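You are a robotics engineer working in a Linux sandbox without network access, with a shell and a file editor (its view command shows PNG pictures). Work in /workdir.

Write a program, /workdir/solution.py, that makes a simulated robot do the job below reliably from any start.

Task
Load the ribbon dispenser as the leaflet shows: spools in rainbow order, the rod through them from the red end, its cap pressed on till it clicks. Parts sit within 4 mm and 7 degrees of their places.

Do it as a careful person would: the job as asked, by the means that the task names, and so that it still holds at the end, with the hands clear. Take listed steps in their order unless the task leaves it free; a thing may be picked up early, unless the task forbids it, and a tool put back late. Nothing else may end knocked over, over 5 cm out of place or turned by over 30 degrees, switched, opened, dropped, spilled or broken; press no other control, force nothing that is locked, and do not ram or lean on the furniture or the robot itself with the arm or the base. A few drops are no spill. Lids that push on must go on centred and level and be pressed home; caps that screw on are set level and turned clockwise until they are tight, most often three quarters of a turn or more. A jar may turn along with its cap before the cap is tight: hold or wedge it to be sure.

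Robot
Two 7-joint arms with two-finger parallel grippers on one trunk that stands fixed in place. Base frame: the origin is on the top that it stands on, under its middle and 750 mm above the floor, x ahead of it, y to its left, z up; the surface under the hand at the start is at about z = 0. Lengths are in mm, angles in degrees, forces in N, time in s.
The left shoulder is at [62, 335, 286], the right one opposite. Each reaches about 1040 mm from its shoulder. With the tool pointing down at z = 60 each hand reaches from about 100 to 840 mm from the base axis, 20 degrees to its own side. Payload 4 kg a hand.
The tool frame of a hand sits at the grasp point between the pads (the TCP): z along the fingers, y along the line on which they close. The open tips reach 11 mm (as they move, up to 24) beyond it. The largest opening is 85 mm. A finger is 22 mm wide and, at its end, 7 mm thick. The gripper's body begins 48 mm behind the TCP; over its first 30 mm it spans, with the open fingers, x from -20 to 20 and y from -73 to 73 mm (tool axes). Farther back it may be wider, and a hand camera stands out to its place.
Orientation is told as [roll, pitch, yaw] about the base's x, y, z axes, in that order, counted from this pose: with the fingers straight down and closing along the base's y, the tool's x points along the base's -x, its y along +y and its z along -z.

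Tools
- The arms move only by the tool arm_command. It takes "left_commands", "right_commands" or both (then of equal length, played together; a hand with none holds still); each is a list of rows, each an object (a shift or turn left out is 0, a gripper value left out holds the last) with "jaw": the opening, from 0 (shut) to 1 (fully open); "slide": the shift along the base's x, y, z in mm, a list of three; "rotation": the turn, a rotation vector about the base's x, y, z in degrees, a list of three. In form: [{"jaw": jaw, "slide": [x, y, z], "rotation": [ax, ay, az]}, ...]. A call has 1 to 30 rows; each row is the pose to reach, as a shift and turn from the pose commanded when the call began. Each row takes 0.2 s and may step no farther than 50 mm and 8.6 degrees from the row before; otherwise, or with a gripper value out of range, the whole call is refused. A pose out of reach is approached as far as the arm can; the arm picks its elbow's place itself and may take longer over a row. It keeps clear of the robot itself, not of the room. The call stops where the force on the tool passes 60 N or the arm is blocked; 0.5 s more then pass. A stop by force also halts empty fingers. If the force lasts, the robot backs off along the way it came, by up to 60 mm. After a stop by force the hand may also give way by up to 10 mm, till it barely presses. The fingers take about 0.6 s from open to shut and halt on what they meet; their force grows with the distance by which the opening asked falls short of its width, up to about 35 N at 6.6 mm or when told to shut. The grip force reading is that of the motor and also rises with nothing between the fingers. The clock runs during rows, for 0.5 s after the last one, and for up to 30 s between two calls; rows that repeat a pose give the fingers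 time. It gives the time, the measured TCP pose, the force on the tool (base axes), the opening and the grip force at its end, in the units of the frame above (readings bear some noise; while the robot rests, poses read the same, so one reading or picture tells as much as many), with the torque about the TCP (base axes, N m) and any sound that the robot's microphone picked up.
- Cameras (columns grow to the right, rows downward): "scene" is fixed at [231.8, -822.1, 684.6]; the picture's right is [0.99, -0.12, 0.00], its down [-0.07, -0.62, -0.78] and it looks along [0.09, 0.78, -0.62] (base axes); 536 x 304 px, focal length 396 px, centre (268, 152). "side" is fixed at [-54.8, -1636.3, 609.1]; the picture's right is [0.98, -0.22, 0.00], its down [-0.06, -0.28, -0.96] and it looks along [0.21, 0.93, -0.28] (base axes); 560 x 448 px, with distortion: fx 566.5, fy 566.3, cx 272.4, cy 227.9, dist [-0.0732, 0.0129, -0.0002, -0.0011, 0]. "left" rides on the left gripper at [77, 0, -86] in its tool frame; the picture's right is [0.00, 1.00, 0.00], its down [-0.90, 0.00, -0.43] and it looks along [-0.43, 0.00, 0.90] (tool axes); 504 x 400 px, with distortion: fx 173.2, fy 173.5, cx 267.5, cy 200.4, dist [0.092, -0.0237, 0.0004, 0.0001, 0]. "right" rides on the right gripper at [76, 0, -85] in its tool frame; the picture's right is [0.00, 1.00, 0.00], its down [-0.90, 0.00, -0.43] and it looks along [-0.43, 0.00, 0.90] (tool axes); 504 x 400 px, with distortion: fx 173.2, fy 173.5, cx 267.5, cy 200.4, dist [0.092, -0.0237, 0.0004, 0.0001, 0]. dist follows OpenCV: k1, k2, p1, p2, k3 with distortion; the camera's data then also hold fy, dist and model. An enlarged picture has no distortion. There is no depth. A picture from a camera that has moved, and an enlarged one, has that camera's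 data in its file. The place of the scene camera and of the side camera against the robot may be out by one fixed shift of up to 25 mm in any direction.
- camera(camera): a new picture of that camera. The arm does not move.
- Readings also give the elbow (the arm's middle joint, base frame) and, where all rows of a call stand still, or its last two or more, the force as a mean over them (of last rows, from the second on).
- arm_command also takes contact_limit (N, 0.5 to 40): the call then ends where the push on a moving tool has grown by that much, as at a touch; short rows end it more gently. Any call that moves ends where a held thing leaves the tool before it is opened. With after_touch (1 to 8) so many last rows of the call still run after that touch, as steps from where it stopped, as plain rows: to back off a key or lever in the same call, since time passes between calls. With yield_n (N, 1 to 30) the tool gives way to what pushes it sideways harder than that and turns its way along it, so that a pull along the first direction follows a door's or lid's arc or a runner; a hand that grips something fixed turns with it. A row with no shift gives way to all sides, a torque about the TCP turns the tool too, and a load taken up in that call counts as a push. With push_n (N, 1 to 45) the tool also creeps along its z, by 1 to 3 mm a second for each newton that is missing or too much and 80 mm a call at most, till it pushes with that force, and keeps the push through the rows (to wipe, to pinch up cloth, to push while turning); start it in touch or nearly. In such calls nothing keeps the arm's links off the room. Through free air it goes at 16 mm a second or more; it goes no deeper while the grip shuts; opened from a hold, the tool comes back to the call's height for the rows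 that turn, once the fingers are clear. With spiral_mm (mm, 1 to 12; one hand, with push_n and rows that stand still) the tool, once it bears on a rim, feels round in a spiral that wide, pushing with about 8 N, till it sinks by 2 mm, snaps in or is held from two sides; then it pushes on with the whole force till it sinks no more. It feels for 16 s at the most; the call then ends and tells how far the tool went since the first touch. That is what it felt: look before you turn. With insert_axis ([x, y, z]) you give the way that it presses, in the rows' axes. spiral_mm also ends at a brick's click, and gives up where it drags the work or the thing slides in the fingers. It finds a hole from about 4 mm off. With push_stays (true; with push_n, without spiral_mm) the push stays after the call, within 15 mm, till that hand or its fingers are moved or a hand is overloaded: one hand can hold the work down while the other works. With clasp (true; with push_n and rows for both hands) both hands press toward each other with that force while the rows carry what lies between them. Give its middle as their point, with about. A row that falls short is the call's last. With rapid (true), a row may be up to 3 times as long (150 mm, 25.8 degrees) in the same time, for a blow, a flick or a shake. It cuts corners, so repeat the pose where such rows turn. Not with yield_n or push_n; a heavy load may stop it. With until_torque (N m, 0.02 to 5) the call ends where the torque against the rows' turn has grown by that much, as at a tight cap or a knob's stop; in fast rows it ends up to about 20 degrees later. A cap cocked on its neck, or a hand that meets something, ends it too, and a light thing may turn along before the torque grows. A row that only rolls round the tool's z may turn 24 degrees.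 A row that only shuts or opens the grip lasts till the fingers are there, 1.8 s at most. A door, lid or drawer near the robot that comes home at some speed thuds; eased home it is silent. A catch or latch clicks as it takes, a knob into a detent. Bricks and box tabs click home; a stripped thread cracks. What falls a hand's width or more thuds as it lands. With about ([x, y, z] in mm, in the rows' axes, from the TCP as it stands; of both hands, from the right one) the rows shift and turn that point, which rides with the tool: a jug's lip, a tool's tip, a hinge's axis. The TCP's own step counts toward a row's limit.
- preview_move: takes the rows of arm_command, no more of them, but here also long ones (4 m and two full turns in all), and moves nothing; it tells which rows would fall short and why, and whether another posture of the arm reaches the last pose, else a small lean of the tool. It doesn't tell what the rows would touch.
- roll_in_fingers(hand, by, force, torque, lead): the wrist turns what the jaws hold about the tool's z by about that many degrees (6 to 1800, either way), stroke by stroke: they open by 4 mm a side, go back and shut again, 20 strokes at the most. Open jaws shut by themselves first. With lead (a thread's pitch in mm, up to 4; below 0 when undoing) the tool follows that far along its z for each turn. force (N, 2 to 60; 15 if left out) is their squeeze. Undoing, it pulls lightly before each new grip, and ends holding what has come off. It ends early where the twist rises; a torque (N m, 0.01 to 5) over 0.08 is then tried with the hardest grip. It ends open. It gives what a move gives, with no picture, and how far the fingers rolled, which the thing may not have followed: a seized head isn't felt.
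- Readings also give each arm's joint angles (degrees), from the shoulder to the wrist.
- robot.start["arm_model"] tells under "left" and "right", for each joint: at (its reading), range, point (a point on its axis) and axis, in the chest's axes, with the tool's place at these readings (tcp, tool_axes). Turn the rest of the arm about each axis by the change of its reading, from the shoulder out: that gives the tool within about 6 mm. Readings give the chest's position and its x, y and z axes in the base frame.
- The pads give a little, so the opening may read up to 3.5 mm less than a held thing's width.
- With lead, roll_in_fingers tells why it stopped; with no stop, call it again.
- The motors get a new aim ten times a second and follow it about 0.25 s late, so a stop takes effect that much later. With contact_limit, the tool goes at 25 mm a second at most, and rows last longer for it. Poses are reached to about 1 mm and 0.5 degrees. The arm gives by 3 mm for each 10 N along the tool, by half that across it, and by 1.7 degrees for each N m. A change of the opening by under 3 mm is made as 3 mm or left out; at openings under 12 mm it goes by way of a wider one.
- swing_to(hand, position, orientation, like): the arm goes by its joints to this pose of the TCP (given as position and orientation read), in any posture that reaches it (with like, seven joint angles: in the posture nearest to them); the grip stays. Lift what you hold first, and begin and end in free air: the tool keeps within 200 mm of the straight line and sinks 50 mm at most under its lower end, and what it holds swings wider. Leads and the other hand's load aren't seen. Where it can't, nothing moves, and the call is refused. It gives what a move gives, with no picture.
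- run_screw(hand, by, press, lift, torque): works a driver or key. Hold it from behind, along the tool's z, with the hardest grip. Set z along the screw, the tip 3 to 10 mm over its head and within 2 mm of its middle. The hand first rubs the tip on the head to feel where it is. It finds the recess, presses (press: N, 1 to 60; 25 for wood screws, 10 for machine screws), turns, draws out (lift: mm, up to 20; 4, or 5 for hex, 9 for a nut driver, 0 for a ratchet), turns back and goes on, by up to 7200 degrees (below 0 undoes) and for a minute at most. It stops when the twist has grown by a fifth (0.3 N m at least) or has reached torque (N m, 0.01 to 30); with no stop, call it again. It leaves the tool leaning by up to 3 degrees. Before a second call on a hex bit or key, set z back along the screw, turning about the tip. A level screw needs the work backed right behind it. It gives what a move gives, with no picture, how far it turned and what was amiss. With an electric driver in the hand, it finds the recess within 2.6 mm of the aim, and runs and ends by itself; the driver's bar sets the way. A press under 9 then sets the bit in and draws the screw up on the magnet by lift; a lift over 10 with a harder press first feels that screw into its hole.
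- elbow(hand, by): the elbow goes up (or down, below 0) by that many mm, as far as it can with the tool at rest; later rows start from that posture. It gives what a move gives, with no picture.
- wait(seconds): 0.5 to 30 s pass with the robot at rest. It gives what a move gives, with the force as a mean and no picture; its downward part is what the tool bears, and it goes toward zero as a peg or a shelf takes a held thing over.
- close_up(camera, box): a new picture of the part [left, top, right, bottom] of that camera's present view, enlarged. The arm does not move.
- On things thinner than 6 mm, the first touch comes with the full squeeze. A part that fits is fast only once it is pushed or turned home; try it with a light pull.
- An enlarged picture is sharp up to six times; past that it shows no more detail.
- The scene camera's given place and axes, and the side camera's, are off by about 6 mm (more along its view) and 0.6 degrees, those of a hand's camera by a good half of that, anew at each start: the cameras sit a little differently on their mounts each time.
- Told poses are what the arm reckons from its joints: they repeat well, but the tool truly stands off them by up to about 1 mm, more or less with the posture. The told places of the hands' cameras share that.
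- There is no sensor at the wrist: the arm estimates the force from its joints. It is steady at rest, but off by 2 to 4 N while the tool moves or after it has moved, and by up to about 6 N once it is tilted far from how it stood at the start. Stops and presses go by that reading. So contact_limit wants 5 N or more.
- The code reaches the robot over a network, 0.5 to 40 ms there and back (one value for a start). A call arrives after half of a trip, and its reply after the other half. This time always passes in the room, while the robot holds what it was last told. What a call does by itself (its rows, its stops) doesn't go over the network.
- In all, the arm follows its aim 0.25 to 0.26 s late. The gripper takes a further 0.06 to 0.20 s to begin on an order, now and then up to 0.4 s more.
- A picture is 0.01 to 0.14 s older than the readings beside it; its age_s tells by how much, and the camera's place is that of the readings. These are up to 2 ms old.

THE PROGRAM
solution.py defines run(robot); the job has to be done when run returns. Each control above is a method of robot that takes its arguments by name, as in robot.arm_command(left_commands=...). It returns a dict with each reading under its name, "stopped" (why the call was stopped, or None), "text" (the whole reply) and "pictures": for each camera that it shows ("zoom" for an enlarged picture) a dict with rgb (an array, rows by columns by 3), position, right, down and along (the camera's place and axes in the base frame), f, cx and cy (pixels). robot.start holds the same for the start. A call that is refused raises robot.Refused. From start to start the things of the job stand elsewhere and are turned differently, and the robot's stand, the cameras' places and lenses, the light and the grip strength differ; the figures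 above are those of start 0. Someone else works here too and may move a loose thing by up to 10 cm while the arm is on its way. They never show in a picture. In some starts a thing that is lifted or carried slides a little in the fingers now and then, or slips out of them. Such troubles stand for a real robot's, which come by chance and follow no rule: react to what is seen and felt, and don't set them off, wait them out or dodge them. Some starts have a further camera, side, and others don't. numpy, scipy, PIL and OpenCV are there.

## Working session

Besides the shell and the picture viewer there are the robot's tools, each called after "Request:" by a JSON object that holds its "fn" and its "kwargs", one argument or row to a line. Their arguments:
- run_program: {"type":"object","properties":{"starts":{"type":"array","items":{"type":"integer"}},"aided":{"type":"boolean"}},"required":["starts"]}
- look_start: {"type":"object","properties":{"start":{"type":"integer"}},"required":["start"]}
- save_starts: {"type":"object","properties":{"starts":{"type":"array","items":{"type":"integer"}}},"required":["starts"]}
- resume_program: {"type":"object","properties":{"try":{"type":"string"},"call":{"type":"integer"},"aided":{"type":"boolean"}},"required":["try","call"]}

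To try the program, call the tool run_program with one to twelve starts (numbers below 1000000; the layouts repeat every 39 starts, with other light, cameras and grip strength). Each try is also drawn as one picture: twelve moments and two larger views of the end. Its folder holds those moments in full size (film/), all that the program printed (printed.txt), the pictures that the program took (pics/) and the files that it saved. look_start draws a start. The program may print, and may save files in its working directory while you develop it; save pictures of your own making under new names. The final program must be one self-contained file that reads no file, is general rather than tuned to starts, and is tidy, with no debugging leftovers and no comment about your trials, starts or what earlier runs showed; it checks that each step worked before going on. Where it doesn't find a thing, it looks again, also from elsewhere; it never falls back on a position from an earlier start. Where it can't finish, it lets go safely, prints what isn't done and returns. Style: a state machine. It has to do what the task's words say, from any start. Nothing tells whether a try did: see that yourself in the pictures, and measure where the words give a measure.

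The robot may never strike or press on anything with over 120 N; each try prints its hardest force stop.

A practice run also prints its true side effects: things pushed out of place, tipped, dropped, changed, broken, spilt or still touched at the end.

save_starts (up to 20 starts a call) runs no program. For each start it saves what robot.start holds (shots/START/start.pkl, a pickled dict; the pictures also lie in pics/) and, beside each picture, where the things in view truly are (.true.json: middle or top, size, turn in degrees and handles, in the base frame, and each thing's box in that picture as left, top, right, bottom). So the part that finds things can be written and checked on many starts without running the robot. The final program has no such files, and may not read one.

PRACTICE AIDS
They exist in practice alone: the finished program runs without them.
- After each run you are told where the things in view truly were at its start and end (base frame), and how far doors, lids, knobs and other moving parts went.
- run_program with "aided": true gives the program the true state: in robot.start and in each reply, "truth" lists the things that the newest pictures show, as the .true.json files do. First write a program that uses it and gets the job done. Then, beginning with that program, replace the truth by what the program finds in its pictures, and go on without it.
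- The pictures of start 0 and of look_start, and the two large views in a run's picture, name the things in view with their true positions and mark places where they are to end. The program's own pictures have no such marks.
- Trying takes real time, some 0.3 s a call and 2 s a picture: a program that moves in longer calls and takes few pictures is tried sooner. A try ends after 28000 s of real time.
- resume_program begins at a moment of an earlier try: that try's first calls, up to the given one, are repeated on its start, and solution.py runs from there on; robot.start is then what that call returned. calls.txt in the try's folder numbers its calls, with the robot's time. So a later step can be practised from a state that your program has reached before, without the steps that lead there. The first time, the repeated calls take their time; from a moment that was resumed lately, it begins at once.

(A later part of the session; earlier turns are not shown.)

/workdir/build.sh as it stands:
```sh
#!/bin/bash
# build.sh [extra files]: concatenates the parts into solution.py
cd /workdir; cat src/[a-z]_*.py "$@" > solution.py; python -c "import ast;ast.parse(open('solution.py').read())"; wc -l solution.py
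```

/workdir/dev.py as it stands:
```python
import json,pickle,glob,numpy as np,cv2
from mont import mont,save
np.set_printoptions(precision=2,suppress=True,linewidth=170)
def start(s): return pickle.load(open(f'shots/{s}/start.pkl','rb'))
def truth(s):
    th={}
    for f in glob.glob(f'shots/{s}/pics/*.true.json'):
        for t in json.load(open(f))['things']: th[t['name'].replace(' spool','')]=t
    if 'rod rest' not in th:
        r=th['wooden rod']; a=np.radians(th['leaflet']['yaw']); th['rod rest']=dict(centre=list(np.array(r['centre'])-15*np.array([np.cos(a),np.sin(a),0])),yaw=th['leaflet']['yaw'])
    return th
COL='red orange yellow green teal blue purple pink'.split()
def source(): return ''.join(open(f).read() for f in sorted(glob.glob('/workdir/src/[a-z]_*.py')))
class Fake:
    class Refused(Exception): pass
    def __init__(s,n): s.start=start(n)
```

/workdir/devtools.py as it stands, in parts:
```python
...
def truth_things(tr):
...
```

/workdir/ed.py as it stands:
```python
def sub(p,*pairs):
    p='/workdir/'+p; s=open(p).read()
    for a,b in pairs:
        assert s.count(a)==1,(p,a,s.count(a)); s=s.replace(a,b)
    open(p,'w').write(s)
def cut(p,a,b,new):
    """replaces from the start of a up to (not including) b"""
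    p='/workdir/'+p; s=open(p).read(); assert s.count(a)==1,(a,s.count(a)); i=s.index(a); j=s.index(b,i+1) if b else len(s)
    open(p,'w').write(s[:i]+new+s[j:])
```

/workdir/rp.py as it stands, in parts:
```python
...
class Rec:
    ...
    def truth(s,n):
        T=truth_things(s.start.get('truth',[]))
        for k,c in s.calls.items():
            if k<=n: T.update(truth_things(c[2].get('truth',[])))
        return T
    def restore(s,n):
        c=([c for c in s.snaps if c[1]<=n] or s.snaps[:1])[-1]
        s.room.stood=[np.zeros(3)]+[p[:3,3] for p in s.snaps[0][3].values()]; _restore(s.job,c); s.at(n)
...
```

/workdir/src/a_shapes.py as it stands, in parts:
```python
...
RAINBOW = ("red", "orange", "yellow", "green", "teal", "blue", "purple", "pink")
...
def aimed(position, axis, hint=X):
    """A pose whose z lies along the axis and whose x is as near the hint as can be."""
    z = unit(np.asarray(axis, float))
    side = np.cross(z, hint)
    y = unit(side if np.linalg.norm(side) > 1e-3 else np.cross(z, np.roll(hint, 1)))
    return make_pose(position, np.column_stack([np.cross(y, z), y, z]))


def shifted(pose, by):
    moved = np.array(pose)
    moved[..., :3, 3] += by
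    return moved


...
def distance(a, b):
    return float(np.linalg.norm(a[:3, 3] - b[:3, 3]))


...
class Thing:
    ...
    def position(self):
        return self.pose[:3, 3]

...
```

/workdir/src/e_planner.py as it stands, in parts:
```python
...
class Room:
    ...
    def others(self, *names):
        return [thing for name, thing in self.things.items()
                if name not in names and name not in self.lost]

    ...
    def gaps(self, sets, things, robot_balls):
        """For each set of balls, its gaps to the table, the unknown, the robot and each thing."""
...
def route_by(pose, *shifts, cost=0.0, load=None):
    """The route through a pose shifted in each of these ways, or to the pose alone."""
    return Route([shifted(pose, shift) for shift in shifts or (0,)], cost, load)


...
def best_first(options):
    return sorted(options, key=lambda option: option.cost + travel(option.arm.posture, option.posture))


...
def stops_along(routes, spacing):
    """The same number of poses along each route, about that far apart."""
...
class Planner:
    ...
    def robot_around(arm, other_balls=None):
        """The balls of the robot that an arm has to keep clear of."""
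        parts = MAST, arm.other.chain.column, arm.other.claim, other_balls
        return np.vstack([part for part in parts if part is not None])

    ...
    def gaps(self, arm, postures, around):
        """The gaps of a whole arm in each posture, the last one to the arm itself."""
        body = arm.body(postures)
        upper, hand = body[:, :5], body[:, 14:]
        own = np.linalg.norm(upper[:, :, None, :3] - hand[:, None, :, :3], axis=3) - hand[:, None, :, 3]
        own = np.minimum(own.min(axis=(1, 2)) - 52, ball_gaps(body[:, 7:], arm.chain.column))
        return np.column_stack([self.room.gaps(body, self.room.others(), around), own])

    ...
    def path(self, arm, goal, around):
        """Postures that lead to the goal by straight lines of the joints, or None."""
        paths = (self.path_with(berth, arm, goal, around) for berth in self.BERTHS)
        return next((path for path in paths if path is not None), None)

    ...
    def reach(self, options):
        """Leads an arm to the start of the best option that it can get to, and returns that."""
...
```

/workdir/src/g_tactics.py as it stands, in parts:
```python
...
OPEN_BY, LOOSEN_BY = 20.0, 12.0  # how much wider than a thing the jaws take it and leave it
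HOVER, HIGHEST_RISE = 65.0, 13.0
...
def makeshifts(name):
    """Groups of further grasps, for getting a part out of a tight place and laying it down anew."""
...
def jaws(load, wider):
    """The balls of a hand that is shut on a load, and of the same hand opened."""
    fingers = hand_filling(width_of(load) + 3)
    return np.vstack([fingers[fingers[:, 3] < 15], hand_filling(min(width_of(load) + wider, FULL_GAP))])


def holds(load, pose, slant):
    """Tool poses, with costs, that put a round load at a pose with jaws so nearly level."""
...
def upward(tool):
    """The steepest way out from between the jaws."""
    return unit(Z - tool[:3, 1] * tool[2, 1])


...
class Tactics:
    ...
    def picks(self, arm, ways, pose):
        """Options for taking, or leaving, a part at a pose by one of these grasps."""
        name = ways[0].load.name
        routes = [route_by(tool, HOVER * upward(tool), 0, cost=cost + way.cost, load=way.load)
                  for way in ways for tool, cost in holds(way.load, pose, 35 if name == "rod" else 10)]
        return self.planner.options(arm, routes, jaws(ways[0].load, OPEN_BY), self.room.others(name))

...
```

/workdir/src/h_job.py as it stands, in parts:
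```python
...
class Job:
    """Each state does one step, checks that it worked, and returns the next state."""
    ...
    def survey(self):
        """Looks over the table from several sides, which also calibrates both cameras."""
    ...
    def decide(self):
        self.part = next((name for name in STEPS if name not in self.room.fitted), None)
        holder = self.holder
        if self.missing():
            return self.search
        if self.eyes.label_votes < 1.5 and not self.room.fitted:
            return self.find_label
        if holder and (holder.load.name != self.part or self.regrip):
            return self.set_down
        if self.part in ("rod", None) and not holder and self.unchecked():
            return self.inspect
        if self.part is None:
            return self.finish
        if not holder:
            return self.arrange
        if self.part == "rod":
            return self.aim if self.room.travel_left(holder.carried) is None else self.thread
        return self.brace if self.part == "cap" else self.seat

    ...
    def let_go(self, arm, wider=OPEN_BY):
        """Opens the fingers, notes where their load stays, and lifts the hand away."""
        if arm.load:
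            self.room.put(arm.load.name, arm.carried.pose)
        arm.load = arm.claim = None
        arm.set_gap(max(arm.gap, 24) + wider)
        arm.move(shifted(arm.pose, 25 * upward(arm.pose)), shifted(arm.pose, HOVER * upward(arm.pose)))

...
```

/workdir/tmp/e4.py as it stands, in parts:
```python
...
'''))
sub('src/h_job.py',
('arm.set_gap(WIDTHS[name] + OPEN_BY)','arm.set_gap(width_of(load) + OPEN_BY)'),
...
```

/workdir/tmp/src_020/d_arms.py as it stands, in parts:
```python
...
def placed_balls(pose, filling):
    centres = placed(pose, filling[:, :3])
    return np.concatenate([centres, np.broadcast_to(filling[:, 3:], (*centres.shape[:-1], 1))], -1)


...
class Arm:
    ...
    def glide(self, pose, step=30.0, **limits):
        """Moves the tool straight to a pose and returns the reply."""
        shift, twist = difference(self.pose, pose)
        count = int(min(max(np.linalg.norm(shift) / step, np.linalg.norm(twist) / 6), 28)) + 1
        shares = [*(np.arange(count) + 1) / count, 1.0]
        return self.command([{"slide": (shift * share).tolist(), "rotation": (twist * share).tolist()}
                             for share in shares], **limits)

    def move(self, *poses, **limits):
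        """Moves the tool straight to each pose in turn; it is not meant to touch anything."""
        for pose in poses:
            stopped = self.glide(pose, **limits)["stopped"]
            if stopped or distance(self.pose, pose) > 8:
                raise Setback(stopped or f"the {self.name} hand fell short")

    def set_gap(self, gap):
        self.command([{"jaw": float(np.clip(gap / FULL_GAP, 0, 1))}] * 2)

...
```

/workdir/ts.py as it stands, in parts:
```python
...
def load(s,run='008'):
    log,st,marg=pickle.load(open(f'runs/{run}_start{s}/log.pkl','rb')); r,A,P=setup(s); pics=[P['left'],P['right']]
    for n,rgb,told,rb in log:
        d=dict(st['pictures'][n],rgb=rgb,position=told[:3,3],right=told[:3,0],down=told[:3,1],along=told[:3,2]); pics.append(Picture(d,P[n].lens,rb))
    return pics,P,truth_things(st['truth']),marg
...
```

```bash
cd /workdir && ./build.sh && cat > tmp/q.py <<'E'
from rp import *
R=Rec('020_start64'); R.restore(350); J=R.job; T=R.truth(360)
print('model',R.room.things['cap'].pose.round(1)[:3,2:].T,'true',T['cap'].pose.round(1)[:3,2:].T, [a.chain.shoulder.round() for a in R.arms])
for lab,pose in (('model',R.room.things['cap'].pose),('true',T['cap'].pose)):
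  for arm in R.arms:
    for ways in makeshifts('cap'):
        routes=[route_by(tool,HOVER*upward(tool),0,load=w.load) for w in ways for tool,c in holds(w.load,pose,10)]
        if not routes: continue
        hands=placed_balls(stops_along(routes,14),jaws(ways[0].load,OPEN_BY))
        g=R.room.gaps(hands.reshape(len(routes),-1,4),R.room.others('cap'),np.vstack([J.planner.robot_around(arm),arm.chain.column]))
        i=g.min(1).argmax(); print(lab,arm.name,len(routes),(g.min(1)>.3).sum(),g[i,:3].round(1),g[i,3:].min().round(),len(J.tactics.picks(arm,ways,pose)))
E
./py tmp/q.py
cat > tmp/mv.py <<'E'
from rp import *
import os
for run in sorted(os.listdir('runs')):
    if not re.match(r'01[5-9]',run) or not os.path.exists(f'runs/{run}/calls.pkl'): continue
    P=pickle.load(open(f'runs/{run}/calls.pkl','rb')); T=truth_things(P[0][1].get('truth',[])); part=None; n=0; state=None; first={k:t.position for k,t in T.items()}; touched=set()
    for c in P[1:]:
        if c[0]=='snap':
            part=c[2]; state=c[7]['state'] if len(c)>7 else None
            touched|={l[0] for l in c[7]['loads'] if l}; fitted=c[4]; continue
        if c[0]=='refused': continue
        n+=1
        for k,t in truth_things(c[2].get('truth',[])).items():
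            if k in T and k!='rod rest' and np.linalg.norm(T[k].position-t.position)>15 and (k not in touched or (k in fitted and t.position[2]<30)) and t.position[2]<45 and state!='thread':
                print(run,n,state,part,'moved',k,(t.position-T[k].position).round(),'FITTED'*(k in touched))
            T[k]=t
E
./py tmp/mv.py 2>&1 | cut -c1-100 | tail -45
```

```text
2513 solution.py
model [[   1.     0.     0. ]
 [ 100.5 -283.7   12. ]] true [[   0.    0.    1.]
 [ 102. -284.   13.]] [array([ 60., 330., 286.]), array([  60., -330.,  286.])]
model left 24 0 [  6.2 389.3  -9.8] 6.0 0
model left 22 0 [ -0.2 328.2 -14. ] 50.0 0
model right 24 0 [  6.2 389.3  -9.8] 6.0 0
model right 22 0 [ -0.2 328.2 -14. ] 50.0 0
true left 288 8 [  9.7 418.1   4.3] 26.0 40
true right 288 8 [  9.7 418.1   4.3] 26.0 40
015_start10 242 fetch cap moved cap [-8. 14. -1.] 
015_start10 322 arrange cap moved dispenser [-35.  41.   0.] 
015_start11 175 arrange rod moved dispenser [49. -1.  0.] 
015_start11 176 arrange rod moved dispenser [47.  0.  0.] 
015_start15 210 arrange rod moved dispenser [ 9. 13.  0.] 
016_start2 1 fetch cap moved red [-234.  426.   28.] 
016_start2 1 fetch cap moved orange [-195. -322.   28.] 
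016_start2 1 fetch cap moved yellow [ 19. 419.  28.] 
016_start2 1 fetch cap moved green [-119. -271.   28.] 
016_start2 1 fetch cap moved teal [  84. -311.   28.] 
016_start2 1 fetch cap moved blue [ 73. 132.  28.] 
016_start2 1 fetch cap moved purple [ 176. -425.   28.] 
016_start2 1 fetch cap moved pink [-156.  139.   28.] 
016_start2 1 fetch cap moved rod [-114.  -20.   11.] 
017_start11 167 arrange rod moved dispenser [48. -1.  0.] 
017_start11 168 arrange rod moved dispenser [48. -1.  0.] 
017_start38 177 arrange rod moved dispenser [ 24. -29.   0.] 
017_start38 178 arrange rod moved dispenser [ 25. -30.   0.] 
018_start28 16 fetch red moved red [-3. 57.  0.] 
018_start33 20 fetch red moved dispenser [10. 73.  0.] 
019_start1 43 fetch orange moved orange [-50.  42.   0.] 
019_start12 15 find_label red moved teal [-22. -51.   0.] 
019_start12 193 arrange rod moved dispenser [ 6. 25.  0.] 
019_start12 194 arrange rod moved dispenser [ 5. 27.  0.] 
019_start12 195 arrange rod moved dispenser [ 5. 25.  0.] 
019_start33 86 arrange red moved dispenser [-21.  22.   0.] 
019_start33 87 arrange red moved dispenser [-21.  22.   0.] 
019_start33 88 arrange red moved dispenser [-20.  23.   0.] 
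019_start34 195 arrange rod moved dispenser [30. 20.  0.] 
019_start34 196 arrange rod moved dispenser [29. 22.  0.] 
019_start34 197 arrange rod moved dispenser [30. 20.  0.] 
```

```bash
cd /workdir && cat > tmp/e.py <<'E'
from ed import *
sub('src/h_job.py',('''        if self.part is None:
            return self.finish
''','''        if self.part is None:
            return self.finish
        if self.part in RAINBOW and "rod" in self.room.fitted:
            return self.give_up
'''))
E
./py tmp/e.py; cat > tmp/foot.py <<'E'


def run(robot):
    job=Job(robot); job.survey()
    for arm in job.arms:
      for spot in ([102,-284,12.5],[122,-330,12.5]):
        pose=aimed(np.array(spot,float),Z)
        opts=best_first([o for ways in makeshifts('cap') for o in job.tactics.picks(arm,ways,pose)])
        try:
            o=job.planner.reach(opts); arm.set_gap(44); tool=o.route.poses[1]
            arm.move(shifted(tool,35*upward(tool))); r=arm.glide(tool,contact_limit=10)
            print(arm.name,spot,'miss %.1f'%distance(arm.pose,tool),r['stopped'],[l[:200] for l in r['text'].split('\n') if 'short' in l or 'clear' in l],tool[:3,2].round(2))
            arm.set_gap(24); job.let_go(arm)
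        except Setback as e: print(arm.name,spot,e)
E
./build.sh tmp/foot.py
```

```text
2529 solution.py
```

Request:
{"fn": "run_program", "kwargs": {
  "starts": [64]
}}

```text
start 64: the program ran to its end; ended at 99 s after 52 calls; force stops 0; side effects: none; picture: runs/022_start64/film.png
truly, at the start (base frame, mm): ribbon dispenser middle [268.0, -148.0, 29.0], turned -85.0 degrees; red spool middle [394.0, -377.0, 11.0], turned -129.0 degrees; orange spool middle [303.0, 238.0, 11.0], turned -48.0 degrees; yellow spool middle [234.0, -487.0, 11.0], turned -69.0 degrees; green spool middle [169.0, 22.0, 11.0], turned -169.0 degrees; teal spool middle [155.0, 149.0, 11.0], turned 135.0 degrees; blue spool middle [299.0, -563.0, 11.0], turned -166.0 degrees; purple spool middle [324.0, 41.0, 11.0], turned -105.0 degrees; pink spool middle [463.0, -463.0, 11.0], turned 121.0 degrees; wooden rod middle [383.0, -137.0, 28.0], turned -175.0 degrees; end cap middle [166.0, -290.0, 13.0], turned 135.0 degrees; leaflet middle [580.0, -119.0, 133.0], turned -85.0 degrees; flameless candle middle [465.0, -815.0, 32.0], turned -79.0 degrees; rod rest middle [381.0, -122.0, 15.0], turned -85.0 degrees; candle cup middle [367.0, -835.0, 9.0], turned -79.0 degrees; corner post middle [421.0, -926.0, 80.0], turned 11.0 degrees
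truly, at the end (base frame, mm): ribbon dispenser middle [268.0, -148.0, 29.0], turned -85.0 degrees; red spool middle [394.0, -377.0, 11.0], turned -129.0 degrees; orange spool middle [303.0, 238.0, 11.0], turned -48.0 degrees; yellow spool middle [234.0, -487.0, 11.0], turned -69.0 degrees; green spool middle [169.0, 22.0, 11.0], turned -169.0 degrees; teal spool middle [155.0, 149.0, 11.0], turned 135.0 degrees; blue spool middle [299.0, -563.0, 11.0], turned -166.0 degrees; purple spool middle [324.0, 41.0, 11.0], turned -105.0 degrees; pink spool middle [463.0, -463.0, 11.0], turned 121.0 degrees; wooden rod middle [383.0, -137.0, 28.0], turned -175.0 degrees; end cap middle [168.0, -285.0, 13.0], turned 134.0 degrees; rod rest middle [381.0, -122.0, 15.0], turned -85.0 degrees; burner cap middle [252.0, 651.0, 185.0], turned -79.0 degrees
left [102, -284, 12.5] miss 0.4 None [] [-0.35 -0.35 -0.87]
left [122, -330, 12.5] miss 0.6 None [] [-0.5   0.   -0.87]
right [102, -284, 12.5] miss 0.5 None [] [-0.61 -0.61 -0.5 ]
right [122, -330, 12.5] miss 1.7 None [] [-0.87  0.   -0.5 ]
```

```bash
cd /workdir && ls runs/022_start64 runs/019_start1; ./build.sh devtools.py x_log.py; df -h . | tail -1; du -sh runs
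```

```text
runs/019_start1:
calls.pkl
calls.txt
film
film.png
log.txt
pics
printed.txt
solution.py

runs/022_start64:
calls.txt
film
film.png
pics
printed.txt
solution.py
2609 solution.py
/dev/vda        252G  6.4G   75G   8% /
4.5G	runs
```

Request:
{"fn": "run_program", "kwargs": {
  "starts": [100,101,102,103,104,105,106,107,108,109,110,111],
  "aided": true
}}

```text
start 100: the program ran to its end; ended at 476 s after 264 calls; force stops 0; side effects: none; picture: runs/023_start100/film.png
truly, at the start (base frame, mm): ribbon dispenser middle [288.0, -154.0, 29.0], turned -76.0 degrees; red spool middle [335.0, -508.0, 11.0], turned -164.0 degrees; orange spool middle [341.0, 106.0, 11.0], turned 103.0 degrees; yellow spool middle [456.0, -333.0, 11.0], turned 149.0 degrees; green spool middle [283.0, 164.0, 11.0], turned -153.0 degrees; teal spool middle [474.0, 202.0, 11.0], turned -41.0 degrees; blue spool middle [177.0, -295.0, 11.0], turned 30.0 degrees; purple spool middle [194.0, 135.0, 11.0], turned 172.0 degrees; pink spool middle [478.0, -549.0, 11.0], turned 64.0 degrees; wooden rod middle [400.0, -126.0, 28.0], turned -166.0 degrees; end cap middle [383.0, -428.0, 13.0], turned -140.0 degrees; leaflet middle [592.0, -77.0, 133.0], turned -76.0 degrees; rod rest middle [396.0, -111.0, 15.0], turned -76.0 degrees; flameless candle middle [501.0, -780.0, 32.0], turned -79.0 degrees; candle cup middle [403.0, -799.0, 9.0], turned -79.0 degrees
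truly, at the end (base frame, mm): ribbon dispenser middle [285.0, -155.0, 29.0], turned -74.0 degrees; red spool middle [259.0, -62.0, 39.0], turned -164.0 degrees; orange spool middle [267.0, -89.0, 39.0], turned 16.0 degrees; yellow spool middle [274.0, -116.0, 39.0], turned -164.0 degrees; green spool middle [282.0, -142.0, 39.0], turned -164.0 degrees; teal spool middle [289.0, -169.0, 39.0], turned -164.0 degrees; blue spool middle [297.0, -194.0, 40.0], turned -164.0 degrees; purple spool middle [304.0, -221.0, 40.0], turned 16.0 degrees; pink spool middle [312.0, -248.0, 39.0], turned -164.0 degrees; wooden rod middle [283.0, -150.0, 39.0], turned -164.0 degrees; end cap middle [322.0, -284.0, 39.0], turned 16.0 degrees; rod rest middle [396.0, -111.0, 15.0], turned -76.0 degrees; leaflet middle [592.0, -77.0, 133.0], turned -76.0 degrees; flameless candle middle [501.0, -780.0, 32.0], turned -79.0 degrees
Done: the spools are in rainbow order, the rod is through them and its cap is on.
t=476 calls=258 wall=439
peak MB 299 (-1, -1) (-1, -1) (-1, -1)

start 101: the program ran to its end; ended at 523 s after 294 calls; force stops 0; side effects: none; picture: runs/023_start101/film.png
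truly, at the start (base frame, mm): ribbon dispenser middle [284.0, 3.0, 29.0], turned -90.0 degrees; red spool middle [486.0, -294.0, 11.0], turned -83.0 degrees; orange spool middle [465.0, 269.0, 11.0], turned 63.0 degrees; yellow spool middle [195.0, -350.0, 11.0], turned -97.0 degrees; green spool middle [290.0, 378.0, 11.0], turned 154.0 degrees; teal spool middle [322.0, 264.0, 11.0], turned 124.0 degrees; blue spool middle [358.0, -294.0, 11.0], turned -31.0 degrees; purple spool middle [157.0, 153.0, 11.0], turned 113.0 degrees; pink spool middle [308.0, -215.0, 11.0], turned -80.0 degrees; wooden rod middle [399.0, 3.0, 28.0], turned 180.0 degrees; end cap middle [238.0, -244.0, 13.0], turned -57.0 degrees; leaflet middle [597.0, 2.0, 133.0], turned -90.0 degrees; rod rest middle [399.0, 18.0, 15.0], turned -90.0 degrees
truly, at the end (base frame, mm): ribbon dispenser middle [282.0, 3.0, 29.0], turned -89.0 degrees; red spool middle [280.0, 98.0, 39.0], turned -179.0 degrees; orange spool middle [281.0, 71.0, 39.0], turned 1.0 degrees; yellow spool middle [281.0, 43.0, 39.0], turned 1.0 degrees; green spool middle [282.0, 16.0, 39.0], turned -179.0 degrees; teal spool middle [282.0, -11.0, 39.0], turned -179.0 degrees; blue spool middle [282.0, -38.0, 39.0], turned 1.0 degrees; purple spool middle [283.0, -67.0, 40.0], turned 1.0 degrees; pink spool middle [283.0, -95.0, 39.0], turned -179.0 degrees; wooden rod middle [282.0, 8.0, 39.0], turned -179.0 degrees; end cap middle [284.0, -132.0, 39.0], turned 1.0 degrees; rod rest middle [399.0, 18.0, 15.0], turned -90.0 degrees; candle cup middle [402.0, -658.0, 9.0], turned -79.0 degrees; leaflet middle [597.0, 2.0, 133.0], turned -90.0 degrees; flameless candle middle [501.0, -639.0, 32.0], turned -79.0 degrees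; corner post middle [397.0, -761.0, 80.0], turned -79.0 degrees
fetch (green): stopped in row 4 (right hand): the held thing left the tool; the commanded pose is now the measured one
seat (blue): stopped (left hand): the held thing left the tool; the commanded pose is now the measured one
Done: the spools are in rainbow order, the rod is through them and its cap is on.
t=523 calls=292 wall=460
peak MB 282 (-1, -1) (-1, -1) (-1, -1)

start 102: the program ran to its end; ended at 492 s after 290 calls; force stops 0; side effects: none; picture: runs/023_start102/film.png
truly, at the start (base frame, mm): ribbon dispenser middle [494.0, 98.0, 29.0], turned -164.0 degrees; red spool middle [410.0, 218.0, 11.0], turned 65.0 degrees; orange spool middle [889.0, 180.0, 11.0], turned -134.0 degrees; yellow spool middle [111.0, 8.0, 11.0], turned 160.0 degrees; green spool middle [752.0, 312.0, 11.0], turned 117.0 degrees; teal spool middle [936.0, 95.0, 11.0], turned 26.0 degrees; blue spool middle [228.0, -94.0, 11.0], turned -74.0 degrees; purple spool middle [704.0, 140.0, 11.0], turned -67.0 degrees; pink spool middle [268.0, 4.0, 11.0], turned 107.0 degrees; wooden rod middle [526.0, -14.0, 28.0], turned 106.0 degrees; end cap middle [330.0, 173.0, 13.0], turned 118.0 degrees; leaflet middle [580.0, -204.0, 133.0], turned -164.0 degrees; rod rest middle [540.0, -9.0, 15.0], turned -164.0 degrees
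truly, at the end (base frame, mm): ribbon dispenser middle [494.0, 103.0, 29.0], turned -161.0 degrees; red spool middle [584.0, 135.0, 39.0], turned -71.0 degrees; orange spool middle [558.0, 126.0, 39.0], turned 109.0 degrees; yellow spool middle [532.0, 117.0, 39.0], turned 109.0 degrees; green spool middle [506.0, 108.0, 39.0], turned -71.0 degrees; teal spool middle [480.0, 99.0, 39.0], turned -71.0 degrees; blue spool middle [454.0, 90.0, 39.0], turned -71.0 degrees; purple spool middle [428.0, 81.0, 39.0], turned -71.0 degrees; pink spool middle [401.0, 72.0, 39.0], turned -71.0 degrees; wooden rod middle [499.0, 105.0, 39.0], turned -71.0 degrees; end cap middle [367.0, 60.0, 39.0], turned -71.0 degrees; rod rest middle [540.0, -9.0, 15.0], turned -164.0 degrees; leaflet middle [580.0, -204.0, 133.0], turned -164.0 degrees
brace (cap): stopped (right hand): the held thing left the tool; the commanded pose is now the measured one
Done: the spools are in rainbow order, the rod is through them and its cap is on.
t=492 calls=280 wall=455
peak MB 393 (-1, -1) (-1, -1) (-1, -1)

start 103: the program ran to its end; ended at 433 s after 250 calls; force stops 0; side effects: none; picture: runs/023_start103/film.png
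truly, at the start (base frame, mm): ribbon dispenser middle [268.0, -148.0, 29.0], turned -85.0 degrees; red spool middle [394.0, -377.0, 11.0], turned -129.0 degrees; orange spool middle [303.0, 238.0, 11.0], turned -48.0 degrees; yellow spool middle [234.0, -487.0, 11.0], turned -69.0 degrees; green spool middle [169.0, 22.0, 11.0], turned -169.0 degrees; teal spool middle [155.0, 149.0, 11.0], turned 135.0 degrees; blue spool middle [299.0, -563.0, 11.0], turned -166.0 degrees; purple spool middle [324.0, 41.0, 11.0], turned -105.0 degrees; pink spool middle [463.0, -463.0, 11.0], turned 121.0 degrees; wooden rod middle [383.0, -137.0, 28.0], turned -175.0 degrees; end cap middle [166.0, -290.0, 13.0], turned 135.0 degrees; rod rest middle [381.0, -122.0, 15.0], turned -85.0 degrees; leaflet middle [580.0, -119.0, 133.0], turned -85.0 degrees; flameless candle middle [465.0, -815.0, 32.0], turned -79.0 degrees; candle cup middle [367.0, -835.0, 9.0], turned -79.0 degrees; corner post middle [421.0, -926.0, 80.0], turned 11.0 degrees
truly, at the end (base frame, mm): ribbon dispenser middle [267.0, -146.0, 29.0], turned -84.0 degrees; red spool middle [257.0, -50.0, 39.0], turned -174.0 degrees; orange spool middle [260.0, -78.0, 39.0], turned 6.0 degrees; yellow spool middle [263.0, -105.0, 39.0], turned 6.0 degrees; green spool middle [266.0, -133.0, 39.0], turned -174.0 degrees; teal spool middle [269.0, -160.0, 39.0], turned -174.0 degrees; blue spool middle [271.0, -187.0, 39.0], turned 6.0 degrees; purple spool middle [274.0, -214.0, 40.0], turned 6.0 degrees; pink spool middle [277.0, -242.0, 40.0], turned 6.0 degrees; wooden rod middle [266.0, -141.0, 39.0], turned -174.0 degrees; end cap middle [281.0, -279.0, 39.0], turned -174.0 degrees; rod rest middle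 [381.0, -122.0, 15.0], turned -85.0 degrees; leaflet middle [580.0, -119.0, 133.0], turned -85.0 degrees; burner cap middle [252.0, 651.0, 185.0], turned -79.0 degrees
Done: the spools are in rainbow order, the rod is through them and its cap is on.
t=433 calls=247 wall=403
peak MB 322 (-1, -1) (-1, -1) (-1, -1)

start 104: the program ran to its end; ended at 407 s after 245 calls; force stops 0; side effects: none; picture: runs/023_start104/film.png
truly, at the start (base frame, mm): ribbon dispenser middle [494.0, 119.0, 29.0], turned -162.0 degrees; red spool middle [254.0, 94.0, 11.0], turned -120.0 degrees; orange spool middle [772.0, 166.0, 11.0], turned 27.0 degrees; yellow spool middle [78.0, 94.0, 11.0], turned -75.0 degrees; green spool middle [396.0, 216.0, 11.0], turned 131.0 degrees; teal spool middle [820.0, 91.0, 11.0], turned -170.0 degrees; blue spool middle [271.0, 253.0, 11.0], turned -20.0 degrees; purple spool middle [638.0, 272.0, 11.0], turned -150.0 degrees; pink spool middle [176.0, -58.0, 11.0], turned -146.0 degrees; wooden rod middle [530.0, 9.0, 28.0], turned 108.0 degrees; end cap middle [314.0, 128.0, 13.0], turned -4.0 degrees; rod rest middle [544.0, 14.0, 15.0], turned -162.0 degrees; leaflet middle [592.0, -179.0, 133.0], turned -162.0 degrees
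truly, at the end (base frame, mm): ribbon dispenser middle [496.0, 118.0, 29.0], turned -163.0 degrees; red spool middle [588.0, 146.0, 39.0], turned -73.0 degrees; orange spool middle [562.0, 138.0, 39.0], turned -73.0 degrees; yellow spool middle [536.0, 130.0, 39.0], turned -73.0 degrees; green spool middle [509.0, 122.0, 39.0], turned 107.0 degrees; teal spool middle [482.0, 114.0, 39.0], turned 107.0 degrees; blue spool middle [456.0, 105.0, 39.0], turned -73.0 degrees; purple spool middle [430.0, 97.0, 39.0], turned 107.0 degrees; pink spool middle [403.0, 89.0, 39.0], turned -73.0 degrees; wooden rod middle [501.0, 120.0, 39.0], turned -73.0 degrees; end cap middle [368.0, 79.0, 39.0], turned -73.0 degrees; rod rest middle [544.0, 14.0, 15.0], turned -162.0 degrees; leaflet middle [592.0, -179.0, 133.0], turned -162.0 degrees
Done: the spools are in rainbow order, the rod is through them and its cap is on.
t=407 calls=244 wall=375
peak MB 366 (-1, -1) (-1, -1) (-1, -1)

start 105: the program ran to its end; ended at 521 s after 290 calls; force stops 0; side effects: none; picture: runs/023_start105/film.png
truly, at the start (base frame, mm): ribbon dispenser middle [539.0, 115.0, 29.0], turned -166.0 degrees; red spool middle [621.0, 275.0, 11.0], turned 45.0 degrees; orange spool middle [735.0, 102.0, 11.0], turned -123.0 degrees; yellow spool middle [210.0, 266.0, 11.0], turned -131.0 degrees; green spool middle [798.0, 15.0, 11.0], turned 46.0 degrees; teal spool middle [855.0, 178.0, 11.0], turned -61.0 degrees; blue spool middle [292.0, 188.0, 11.0], turned -30.0 degrees; purple spool middle [745.0, 253.0, 11.0], turned 170.0 degrees; pink spool middle [351.0, 10.0, 11.0], turned 177.0 degrees; wooden rod middle [566.0, 3.0, 28.0], turned 104.0 degrees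; end cap middle [222.0, 45.0, 13.0], turned -155.0 degrees; leaflet middle [613.0, -190.0, 133.0], turned -166.0 degrees; rod rest middle [580.0, 7.0, 15.0], turned -166.0 degrees
truly, at the end (base frame, mm): ribbon dispenser middle [454.0, 147.0, 29.0], turned -124.0 degrees; red spool middle [507.0, 227.0, 39.0], turned -34.0 degrees; orange spool middle [492.0, 204.0, 39.0], turned 146.0 degrees; yellow spool middle [476.0, 180.0, 39.0], turned -34.0 degrees; green spool middle [461.0, 158.0, 39.0], turned -34.0 degrees; teal spool middle [445.0, 135.0, 39.0], turned 146.0 degrees; blue spool middle [430.0, 112.0, 39.0], turned -34.0 degrees; purple spool middle [415.0, 89.0, 40.0], turned 146.0 degrees; pink spool middle [400.0, 66.0, 40.0], turned 146.0 degrees; wooden rod middle [457.0, 151.0, 39.0], turned 146.0 degrees; end cap middle [379.0, 35.0, 39.0], turned -34.0 degrees; rod rest middle [580.0, 6.0, 15.0], turned -166.0 degrees; leaflet middle [613.0, -190.0, 133.0], turned -166.0 degrees
Done: the spools are in rainbow order, the rod is through them and its cap is on.
t=521 calls=288 wall=488
peak MB 325 (-1, -1) (-1, -1) (-1, -1)

start 106: the program ran to its end; ended at 682 s after 374 calls; force stops 0; side effects: none; picture: runs/023_start106/film.png
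truly, at the start (base frame, mm): ribbon dispenser middle [250.0, -73.0, 29.0], turned 124.0 degrees; red spool middle [374.0, -284.0, 11.0], turned 130.0 degrees; orange spool middle [309.0, 213.0, 11.0], turned -159.0 degrees; yellow spool middle [151.0, -263.0, 11.0], turned -10.0 degrees; green spool middle [241.0, 123.0, 11.0], turned 8.0 degrees; teal spool middle [451.0, 356.0, 11.0], turned 27.0 degrees; blue spool middle [238.0, -217.0, 11.0], turned -156.0 degrees; purple spool middle [110.0, 201.0, 11.0], turned 84.0 degrees; pink spool middle [586.0, -285.0, 11.0], turned 117.0 degrees; wooden rod middle [435.0, -18.0, 28.0], turned -162.0 degrees; end cap middle [415.0, -212.0, 13.0], turned -88.0 degrees; leaflet middle [624.0, 43.0, 133.0], turned -72.0 degrees; rod rest middle [430.0, -4.0, 15.0], turned -72.0 degrees; flameless candle middle [501.0, -639.0, 32.0], turned -79.0 degrees; candle cup middle [402.0, -658.0, 9.0], turned -79.0 degrees; corner post middle [456.0, -749.0, 80.0], turned 11.0 degrees
truly, at the end (base frame, mm): ribbon dispenser middle [402.0, -203.0, 29.0], turned 106.0 degrees; red spool middle [428.0, -295.0, 39.0], turned -164.0 degrees; orange spool middle [421.0, -268.0, 39.0], turned -164.0 degrees; yellow spool middle [413.0, -242.0, 39.0], turned -164.0 degrees; green spool middle [406.0, -216.0, 39.0], turned 16.0 degrees; teal spool middle [398.0, -189.0, 39.0], turned 16.0 degrees; blue spool middle [391.0, -162.0, 39.0], turned -164.0 degrees; purple spool middle [383.0, -136.0, 39.0], turned 16.0 degrees; pink spool middle [376.0, -109.0, 39.0], turned -164.0 degrees; wooden rod middle [403.0, -208.0, 39.0], turned 16.0 degrees; end cap middle [365.0, -74.0, 39.0], turned -164.0 degrees; rod rest middle [430.0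, -4.0, 15.0], turned -72.0 degrees; leaflet middle [624.0, 43.0, 133.0], turned -72.0 degrees; burner cap middle [287.0, 828.0, 185.0], turned -79.0 degrees
set_down (pink): stopped (left hand): the held thing left the tool; the commanded pose is now the measured one
press (cap): the part cannot be made out in the fingers
brace (cap): the arms are in each other's way
Done: the spools are in rainbow order, the rod is through them and its cap is on.
t=682 calls=368 wall=625
peak MB 302 (-1, -1) (-1, -1) (-1, -1)

start 107: the program ran to its end; ended at 454 s after 253 calls; force stops 0; side effects: none; picture: runs/023_start107/film.png
truly, at the start (base frame, mm): ribbon dispenser middle [334.0, -157.0, 29.0], turned -78.0 degrees; red spool middle [541.0, -350.0, 11.0], turned -59.0 degrees; orange spool middle [474.0, 231.0, 11.0], turned -23.0 degrees; yellow spool middle [277.0, -334.0, 11.0], turned -66.0 degrees; green spool middle [154.0, 25.0, 11.0], turned 164.0 degrees; teal spool middle [147.0, 196.0, 11.0], turned 6.0 degrees; blue spool middle [442.0, -329.0, 11.0], turned -10.0 degrees; purple spool middle [327.0, 136.0, 11.0], turned -20.0 degrees; pink spool middle [385.0, -551.0, 11.0], turned 41.0 degrees; wooden rod middle [447.0, -133.0, 28.0], turned -168.0 degrees; end cap middle [381.0, -452.0, 13.0], turned 95.0 degrees; rod rest middle [443.0, -118.0, 15.0], turned -78.0 degrees; leaflet middle [641.0, -92.0, 133.0], turned -78.0 degrees; flameless candle middle [501.0, -780.0, 32.0], turned -79.0 degrees; candle cup middle [403.0, -799.0, 9.0], turned -79.0 degrees
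truly, at the end (base frame, mm): ribbon dispenser middle [337.0, -155.0, 29.0], turned -79.0 degrees; red spool middle [320.0, -61.0, 39.0], turned -169.0 degrees; orange spool middle [325.0, -88.0, 39.0], turned -169.0 degrees; yellow spool middle [330.0, -115.0, 39.0], turned -169.0 degrees; green spool middle [335.0, -142.0, 39.0], turned -169.0 degrees; teal spool middle [340.0, -168.0, 39.0], turned -169.0 degrees; blue spool middle [345.0, -196.0, 39.0], turned -169.0 degrees; purple spool middle [350.0, -223.0, 39.0], turned 11.0 degrees; pink spool middle [355.0, -250.0, 39.0], turned 11.0 degrees; wooden rod middle [336.0, -149.0, 39.0], turned -169.0 degrees; end cap middle [363.0, -286.0, 39.0], turned 11.0 degrees; rod rest middle [443.0, -118.0, 15.0], turned -78.0 degrees; leaflet middle [641.0, -92.0, 133.0], turned -78.0 degrees; burner cap middle [287.0, 686.0, 185.0], turned -79.0 degrees
Done: the spools are in rainbow order, the rod is through them and its cap is on.
t=454 calls=250 wall=412
peak MB 277 (-1, -1) (-1, -1) (-1, -1)

start 108: the program ran to its end; ended at 448 s after 256 calls; force stops 0; side effects: none; picture: runs/023_start108/film.png
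truly, at the start (base frame, mm): ribbon dispenser middle [325.0, -83.0, 29.0], turned -74.0 degrees; red spool middle [199.0, -205.0, 11.0], turned -58.0 degrees; orange spool middle [117.0, 234.0, 11.0], turned 73.0 degrees; yellow spool middle [360.0, -435.0, 11.0], turned 125.0 degrees; green spool middle [176.0, 50.0, 11.0], turned -45.0 degrees; teal spool middle [234.0, 173.0, 11.0], turned -115.0 degrees; blue spool middle [279.0, -249.0, 11.0], turned 158.0 degrees; purple spool middle [332.0, 288.0, 11.0], turned -4.0 degrees; pink spool middle [458.0, -330.0, 11.0], turned 43.0 degrees; wooden rod middle [437.0, -52.0, 28.0], turned -164.0 degrees; end cap middle [378.0, -301.0, 13.0], turned -20.0 degrees; leaflet middle [627.0, 1.0, 133.0], turned -74.0 degrees; rod rest middle [432.0, -38.0, 15.0], turned -74.0 degrees; flameless candle middle [501.0, -709.0, 32.0], turned -79.0 degrees; candle cup middle [403.0, -729.0, 9.0], turned -79.0 degrees
truly, at the end (base frame, mm): ribbon dispenser middle [328.0, -80.0, 29.0], turned -76.0 degrees; red spool middle [306.0, 13.0, 39.0], turned 14.0 degrees; orange spool middle [312.0, -13.0, 39.0], turned -166.0 degrees; yellow spool middle [319.0, -40.0, 39.0], turned -166.0 degrees; green spool middle [325.0, -66.0, 40.0], turned -166.0 degrees; teal spool middle [332.0, -93.0, 39.0], turned 14.0 degrees; blue spool middle [338.0, -120.0, 39.0], turned 14.0 degrees; purple spool middle [345.0, -146.0, 39.0], turned -166.0 degrees; pink spool middle [351.0, -174.0, 39.0], turned 14.0 degrees; wooden rod middle [327.0, -75.0, 39.0], turned -166.0 degrees; end cap middle [360.0, -210.0, 39.0], turned -166.0 degrees; rod rest middle [432.0, -38.0, 15.0], turned -74.0 degrees; leaflet middle [627.0, 1.0, 133.0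], turned -74.0 degrees; burner cap middle [287.0, 757.0, 185.0], turned -79.0 degrees; burner grate middle [170.0, 734.0, 185.0], turned -79.0 degrees
aim (rod): the rod has shifted in the fingers
Done: the spools are in rainbow order, the rod is through them and its cap is on.
t=448 calls=254 wall=402
peak MB 278 (-1, -1) (-1, -1) (-1, -1)

start 109: the program ran to its end; ended at 539 s after 305 calls; force stops 0; side effects: none; picture: runs/023_start109/film.png
truly, at the start (base frame, mm): ribbon dispenser middle [312.0, -156.0, 29.0], turned -79.0 degrees; red spool middle [365.0, -567.0, 11.0], turned 118.0 degrees; orange spool middle [444.0, 137.0, 11.0], turned 88.0 degrees; yellow spool middle [252.0, -530.0, 11.0], turned -131.0 degrees; green spool middle [196.0, 1.0, 11.0], turned 62.0 degrees; teal spool middle [242.0, 89.0, 11.0], turned 42.0 degrees; blue spool middle [252.0, -315.0, 11.0], turned 129.0 degrees; purple spool middle [237.0, 207.0, 11.0], turned 135.0 degrees; pink spool middle [411.0, -410.0, 11.0], turned -97.0 degrees; wooden rod middle [425.0, -134.0, 28.0], turned -169.0 degrees; end cap middle [92.0, -177.0, 13.0], turned -22.0 degrees; leaflet middle [620.0, -97.0, 133.0], turned -79.0 degrees; rod rest middle [422.0, -119.0, 15.0], turned -79.0 degrees; flameless candle middle [501.0, -780.0, 32.0], turned -79.0 degrees; candle cup middle [403.0, -799.0, 9.0], turned -79.0 degrees
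truly, at the end (base frame, mm): ribbon dispenser middle [310.0, -155.0, 29.0], turned -78.0 degrees; red spool middle [291.0, -61.0, 39.0], turned -168.0 degrees; orange spool middle [296.0, -88.0, 39.0], turned -168.0 degrees; yellow spool middle [302.0, -115.0, 39.0], turned -168.0 degrees; green spool middle [307.0, -142.0, 39.0], turned 12.0 degrees; teal spool middle [313.0, -169.0, 39.0], turned 12.0 degrees; blue spool middle [318.0, -195.0, 39.0], turned 12.0 degrees; purple spool middle [324.0, -222.0, 40.0], turned 12.0 degrees; pink spool middle [330.0, -250.0, 39.0], turned 12.0 degrees; wooden rod middle [308.0, -150.0, 39.0], turned -168.0 degrees; end cap middle [336.0, -287.0, 39.0], turned 12.0 degrees; rod rest middle [422.0, -119.0, 15.0], turned -79.0 degrees; leaflet middle [620.0, -97.0, 133.0], turned -79.0 degrees
fetch (teal): the fingers closed to 0 mm
seat (blue): stopped (right hand): the held thing left the tool; the commanded pose is now the measured one
seat (purple): stopped (right hand): the held thing left the tool; the commanded pose is now the measured one
Done: the spools are in rainbow order, the rod is through them and its cap is on.
t=539 calls=298 wall=455
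peak MB 285 (-1, -1) (-1, -1) (-1, -1)

start 110: the program ran to its end; ended at 491 s after 275 calls; force stops 0; side effects: none; picture: runs/023_start110/film.png
truly, at the start (base frame, mm): ribbon dispenser middle [330.0, -141.0, 29.0], turned -79.0 degrees; red spool middle [265.0, -420.0, 11.0], turned -51.0 degrees; orange spool middle [342.0, 211.0, 11.0], turned 160.0 degrees; yellow spool middle [398.0, -561.0, 11.0], turned 16.0 degrees; green spool middle [326.0, 91.0, 11.0], turned 43.0 degrees; teal spool middle [408.0, 116.0, 11.0], turned 142.0 degrees; blue spool middle [205.0, -254.0, 11.0], turned -170.0 degrees; purple spool middle [211.0, 163.0, 11.0], turned -78.0 degrees; pink spool middle [525.0, -341.0, 11.0], turned 141.0 degrees; wooden rod middle [444.0, -119.0, 28.0], turned -169.0 degrees; end cap middle [437.0, -401.0, 13.0], turned -96.0 degrees; leaflet middle [638.0, -81.0, 133.0], turned -79.0 degrees; rod rest middle [440.0, -104.0, 15.0], turned -79.0 degrees
truly, at the end (base frame, mm): ribbon dispenser middle [279.0, -139.0, 29.0], turned -81.0 degrees; red spool middle [264.0, -44.0, 39.0], turned 9.0 degrees; orange spool middle [268.0, -71.0, 39.0], turned -171.0 degrees; yellow spool middle [273.0, -98.0, 39.0], turned 9.0 degrees; green spool middle [277.0, -125.0, 40.0], turned -171.0 degrees; teal spool middle [282.0, -153.0, 40.0], turned -171.0 degrees; blue spool middle [286.0, -179.0, 39.0], turned -171.0 degrees; purple spool middle [290.0, -207.0, 39.0], turned 9.0 degrees; pink spool middle [295.0, -234.0, 39.0], turned -171.0 degrees; wooden rod middle [279.0, -133.0, 39.0], turned -171.0 degrees; end cap middle [301.0, -271.0, 39.0], turned 9.0 degrees; rod rest middle [441.0, -104.0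, 15.0], turned -79.0 degrees; leaflet middle [638.0, -81.0, 133.0], turned -79.0 degrees; burner cap middle [287.0, 686.0, 185.0], turned -79.0 degrees
fetch (yellow): the left hand fell short
Done: the spools are in rainbow order, the rod is through them and its cap is on.
t=491 calls=271 wall=433
peak MB 286 (-1, -1) (-1, -1) (-1, -1)

start 111: the program ran to its end; ended at 466 s after 269 calls; force stops 0; side effects: none; picture: runs/023_start111/film.png
truly, at the start (base frame, mm): ribbon dispenser middle [504.0, 105.0, 29.0], turned -166.0 degrees; red spool middle [102.0, 120.0, 11.0], turned -152.0 degrees; orange spool middle [736.0, 372.0, 11.0], turned 10.0 degrees; yellow spool middle [127.0, -43.0, 11.0], turned 139.0 degrees; green spool middle [613.0, 286.0, 11.0], turned -154.0 degrees; teal spool middle [710.0, 100.0, 11.0], turned -157.0 degrees; blue spool middle [203.0, 324.0, 11.0], turned 60.0 degrees; purple spool middle [799.0, 148.0, 11.0], turned 137.0 degrees; pink spool middle [278.0, 109.0, 11.0], turned 137.0 degrees; wooden rod middle [531.0, -8.0, 28.0], turned 104.0 degrees; end cap middle [303.0, 41.0, 13.0], turned 132.0 degrees; rod rest middle [546.0, -4.0, 15.0], turned -166.0 degrees; leaflet middle [579.0, -200.0, 133.0], turned -166.0 degrees
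truly, at the end (base frame, mm): ribbon dispenser middle [449.0, 153.0, 29.0], turned -119.0 degrees; red spool middle [496.0, 237.0, 39.0], turned -29.0 degrees; orange spool middle [483.0, 213.0, 39.0], turned -29.0 degrees; yellow spool middle [469.0, 189.0, 39.0], turned 151.0 degrees; green spool middle [455.0, 165.0, 39.0], turned 151.0 degrees; teal spool middle [442.0, 141.0, 40.0], turned 151.0 degrees; blue spool middle [428.0, 116.0, 40.0], turned 151.0 degrees; purple spool middle [415.0, 92.0, 39.0], turned -29.0 degrees; pink spool middle [402.0, 68.0, 39.0], turned -29.0 degrees; wooden rod middle [451.0, 158.0, 39.0], turned 151.0 degrees; end cap middle [383.0, 36.0, 39.0], turned -29.0 degrees; rod rest middle [546.0, -3.0, 15.0], turned -166.0 degrees; leaflet middle [579.0, -200.0, 133.0], turned -166.0 degrees
Done: the spools are in rainbow order, the rod is through them and its cap is on.
t=466 calls=264 wall=439
peak MB 316 (-1, -1) (-1, -1) (-1, -1)
```

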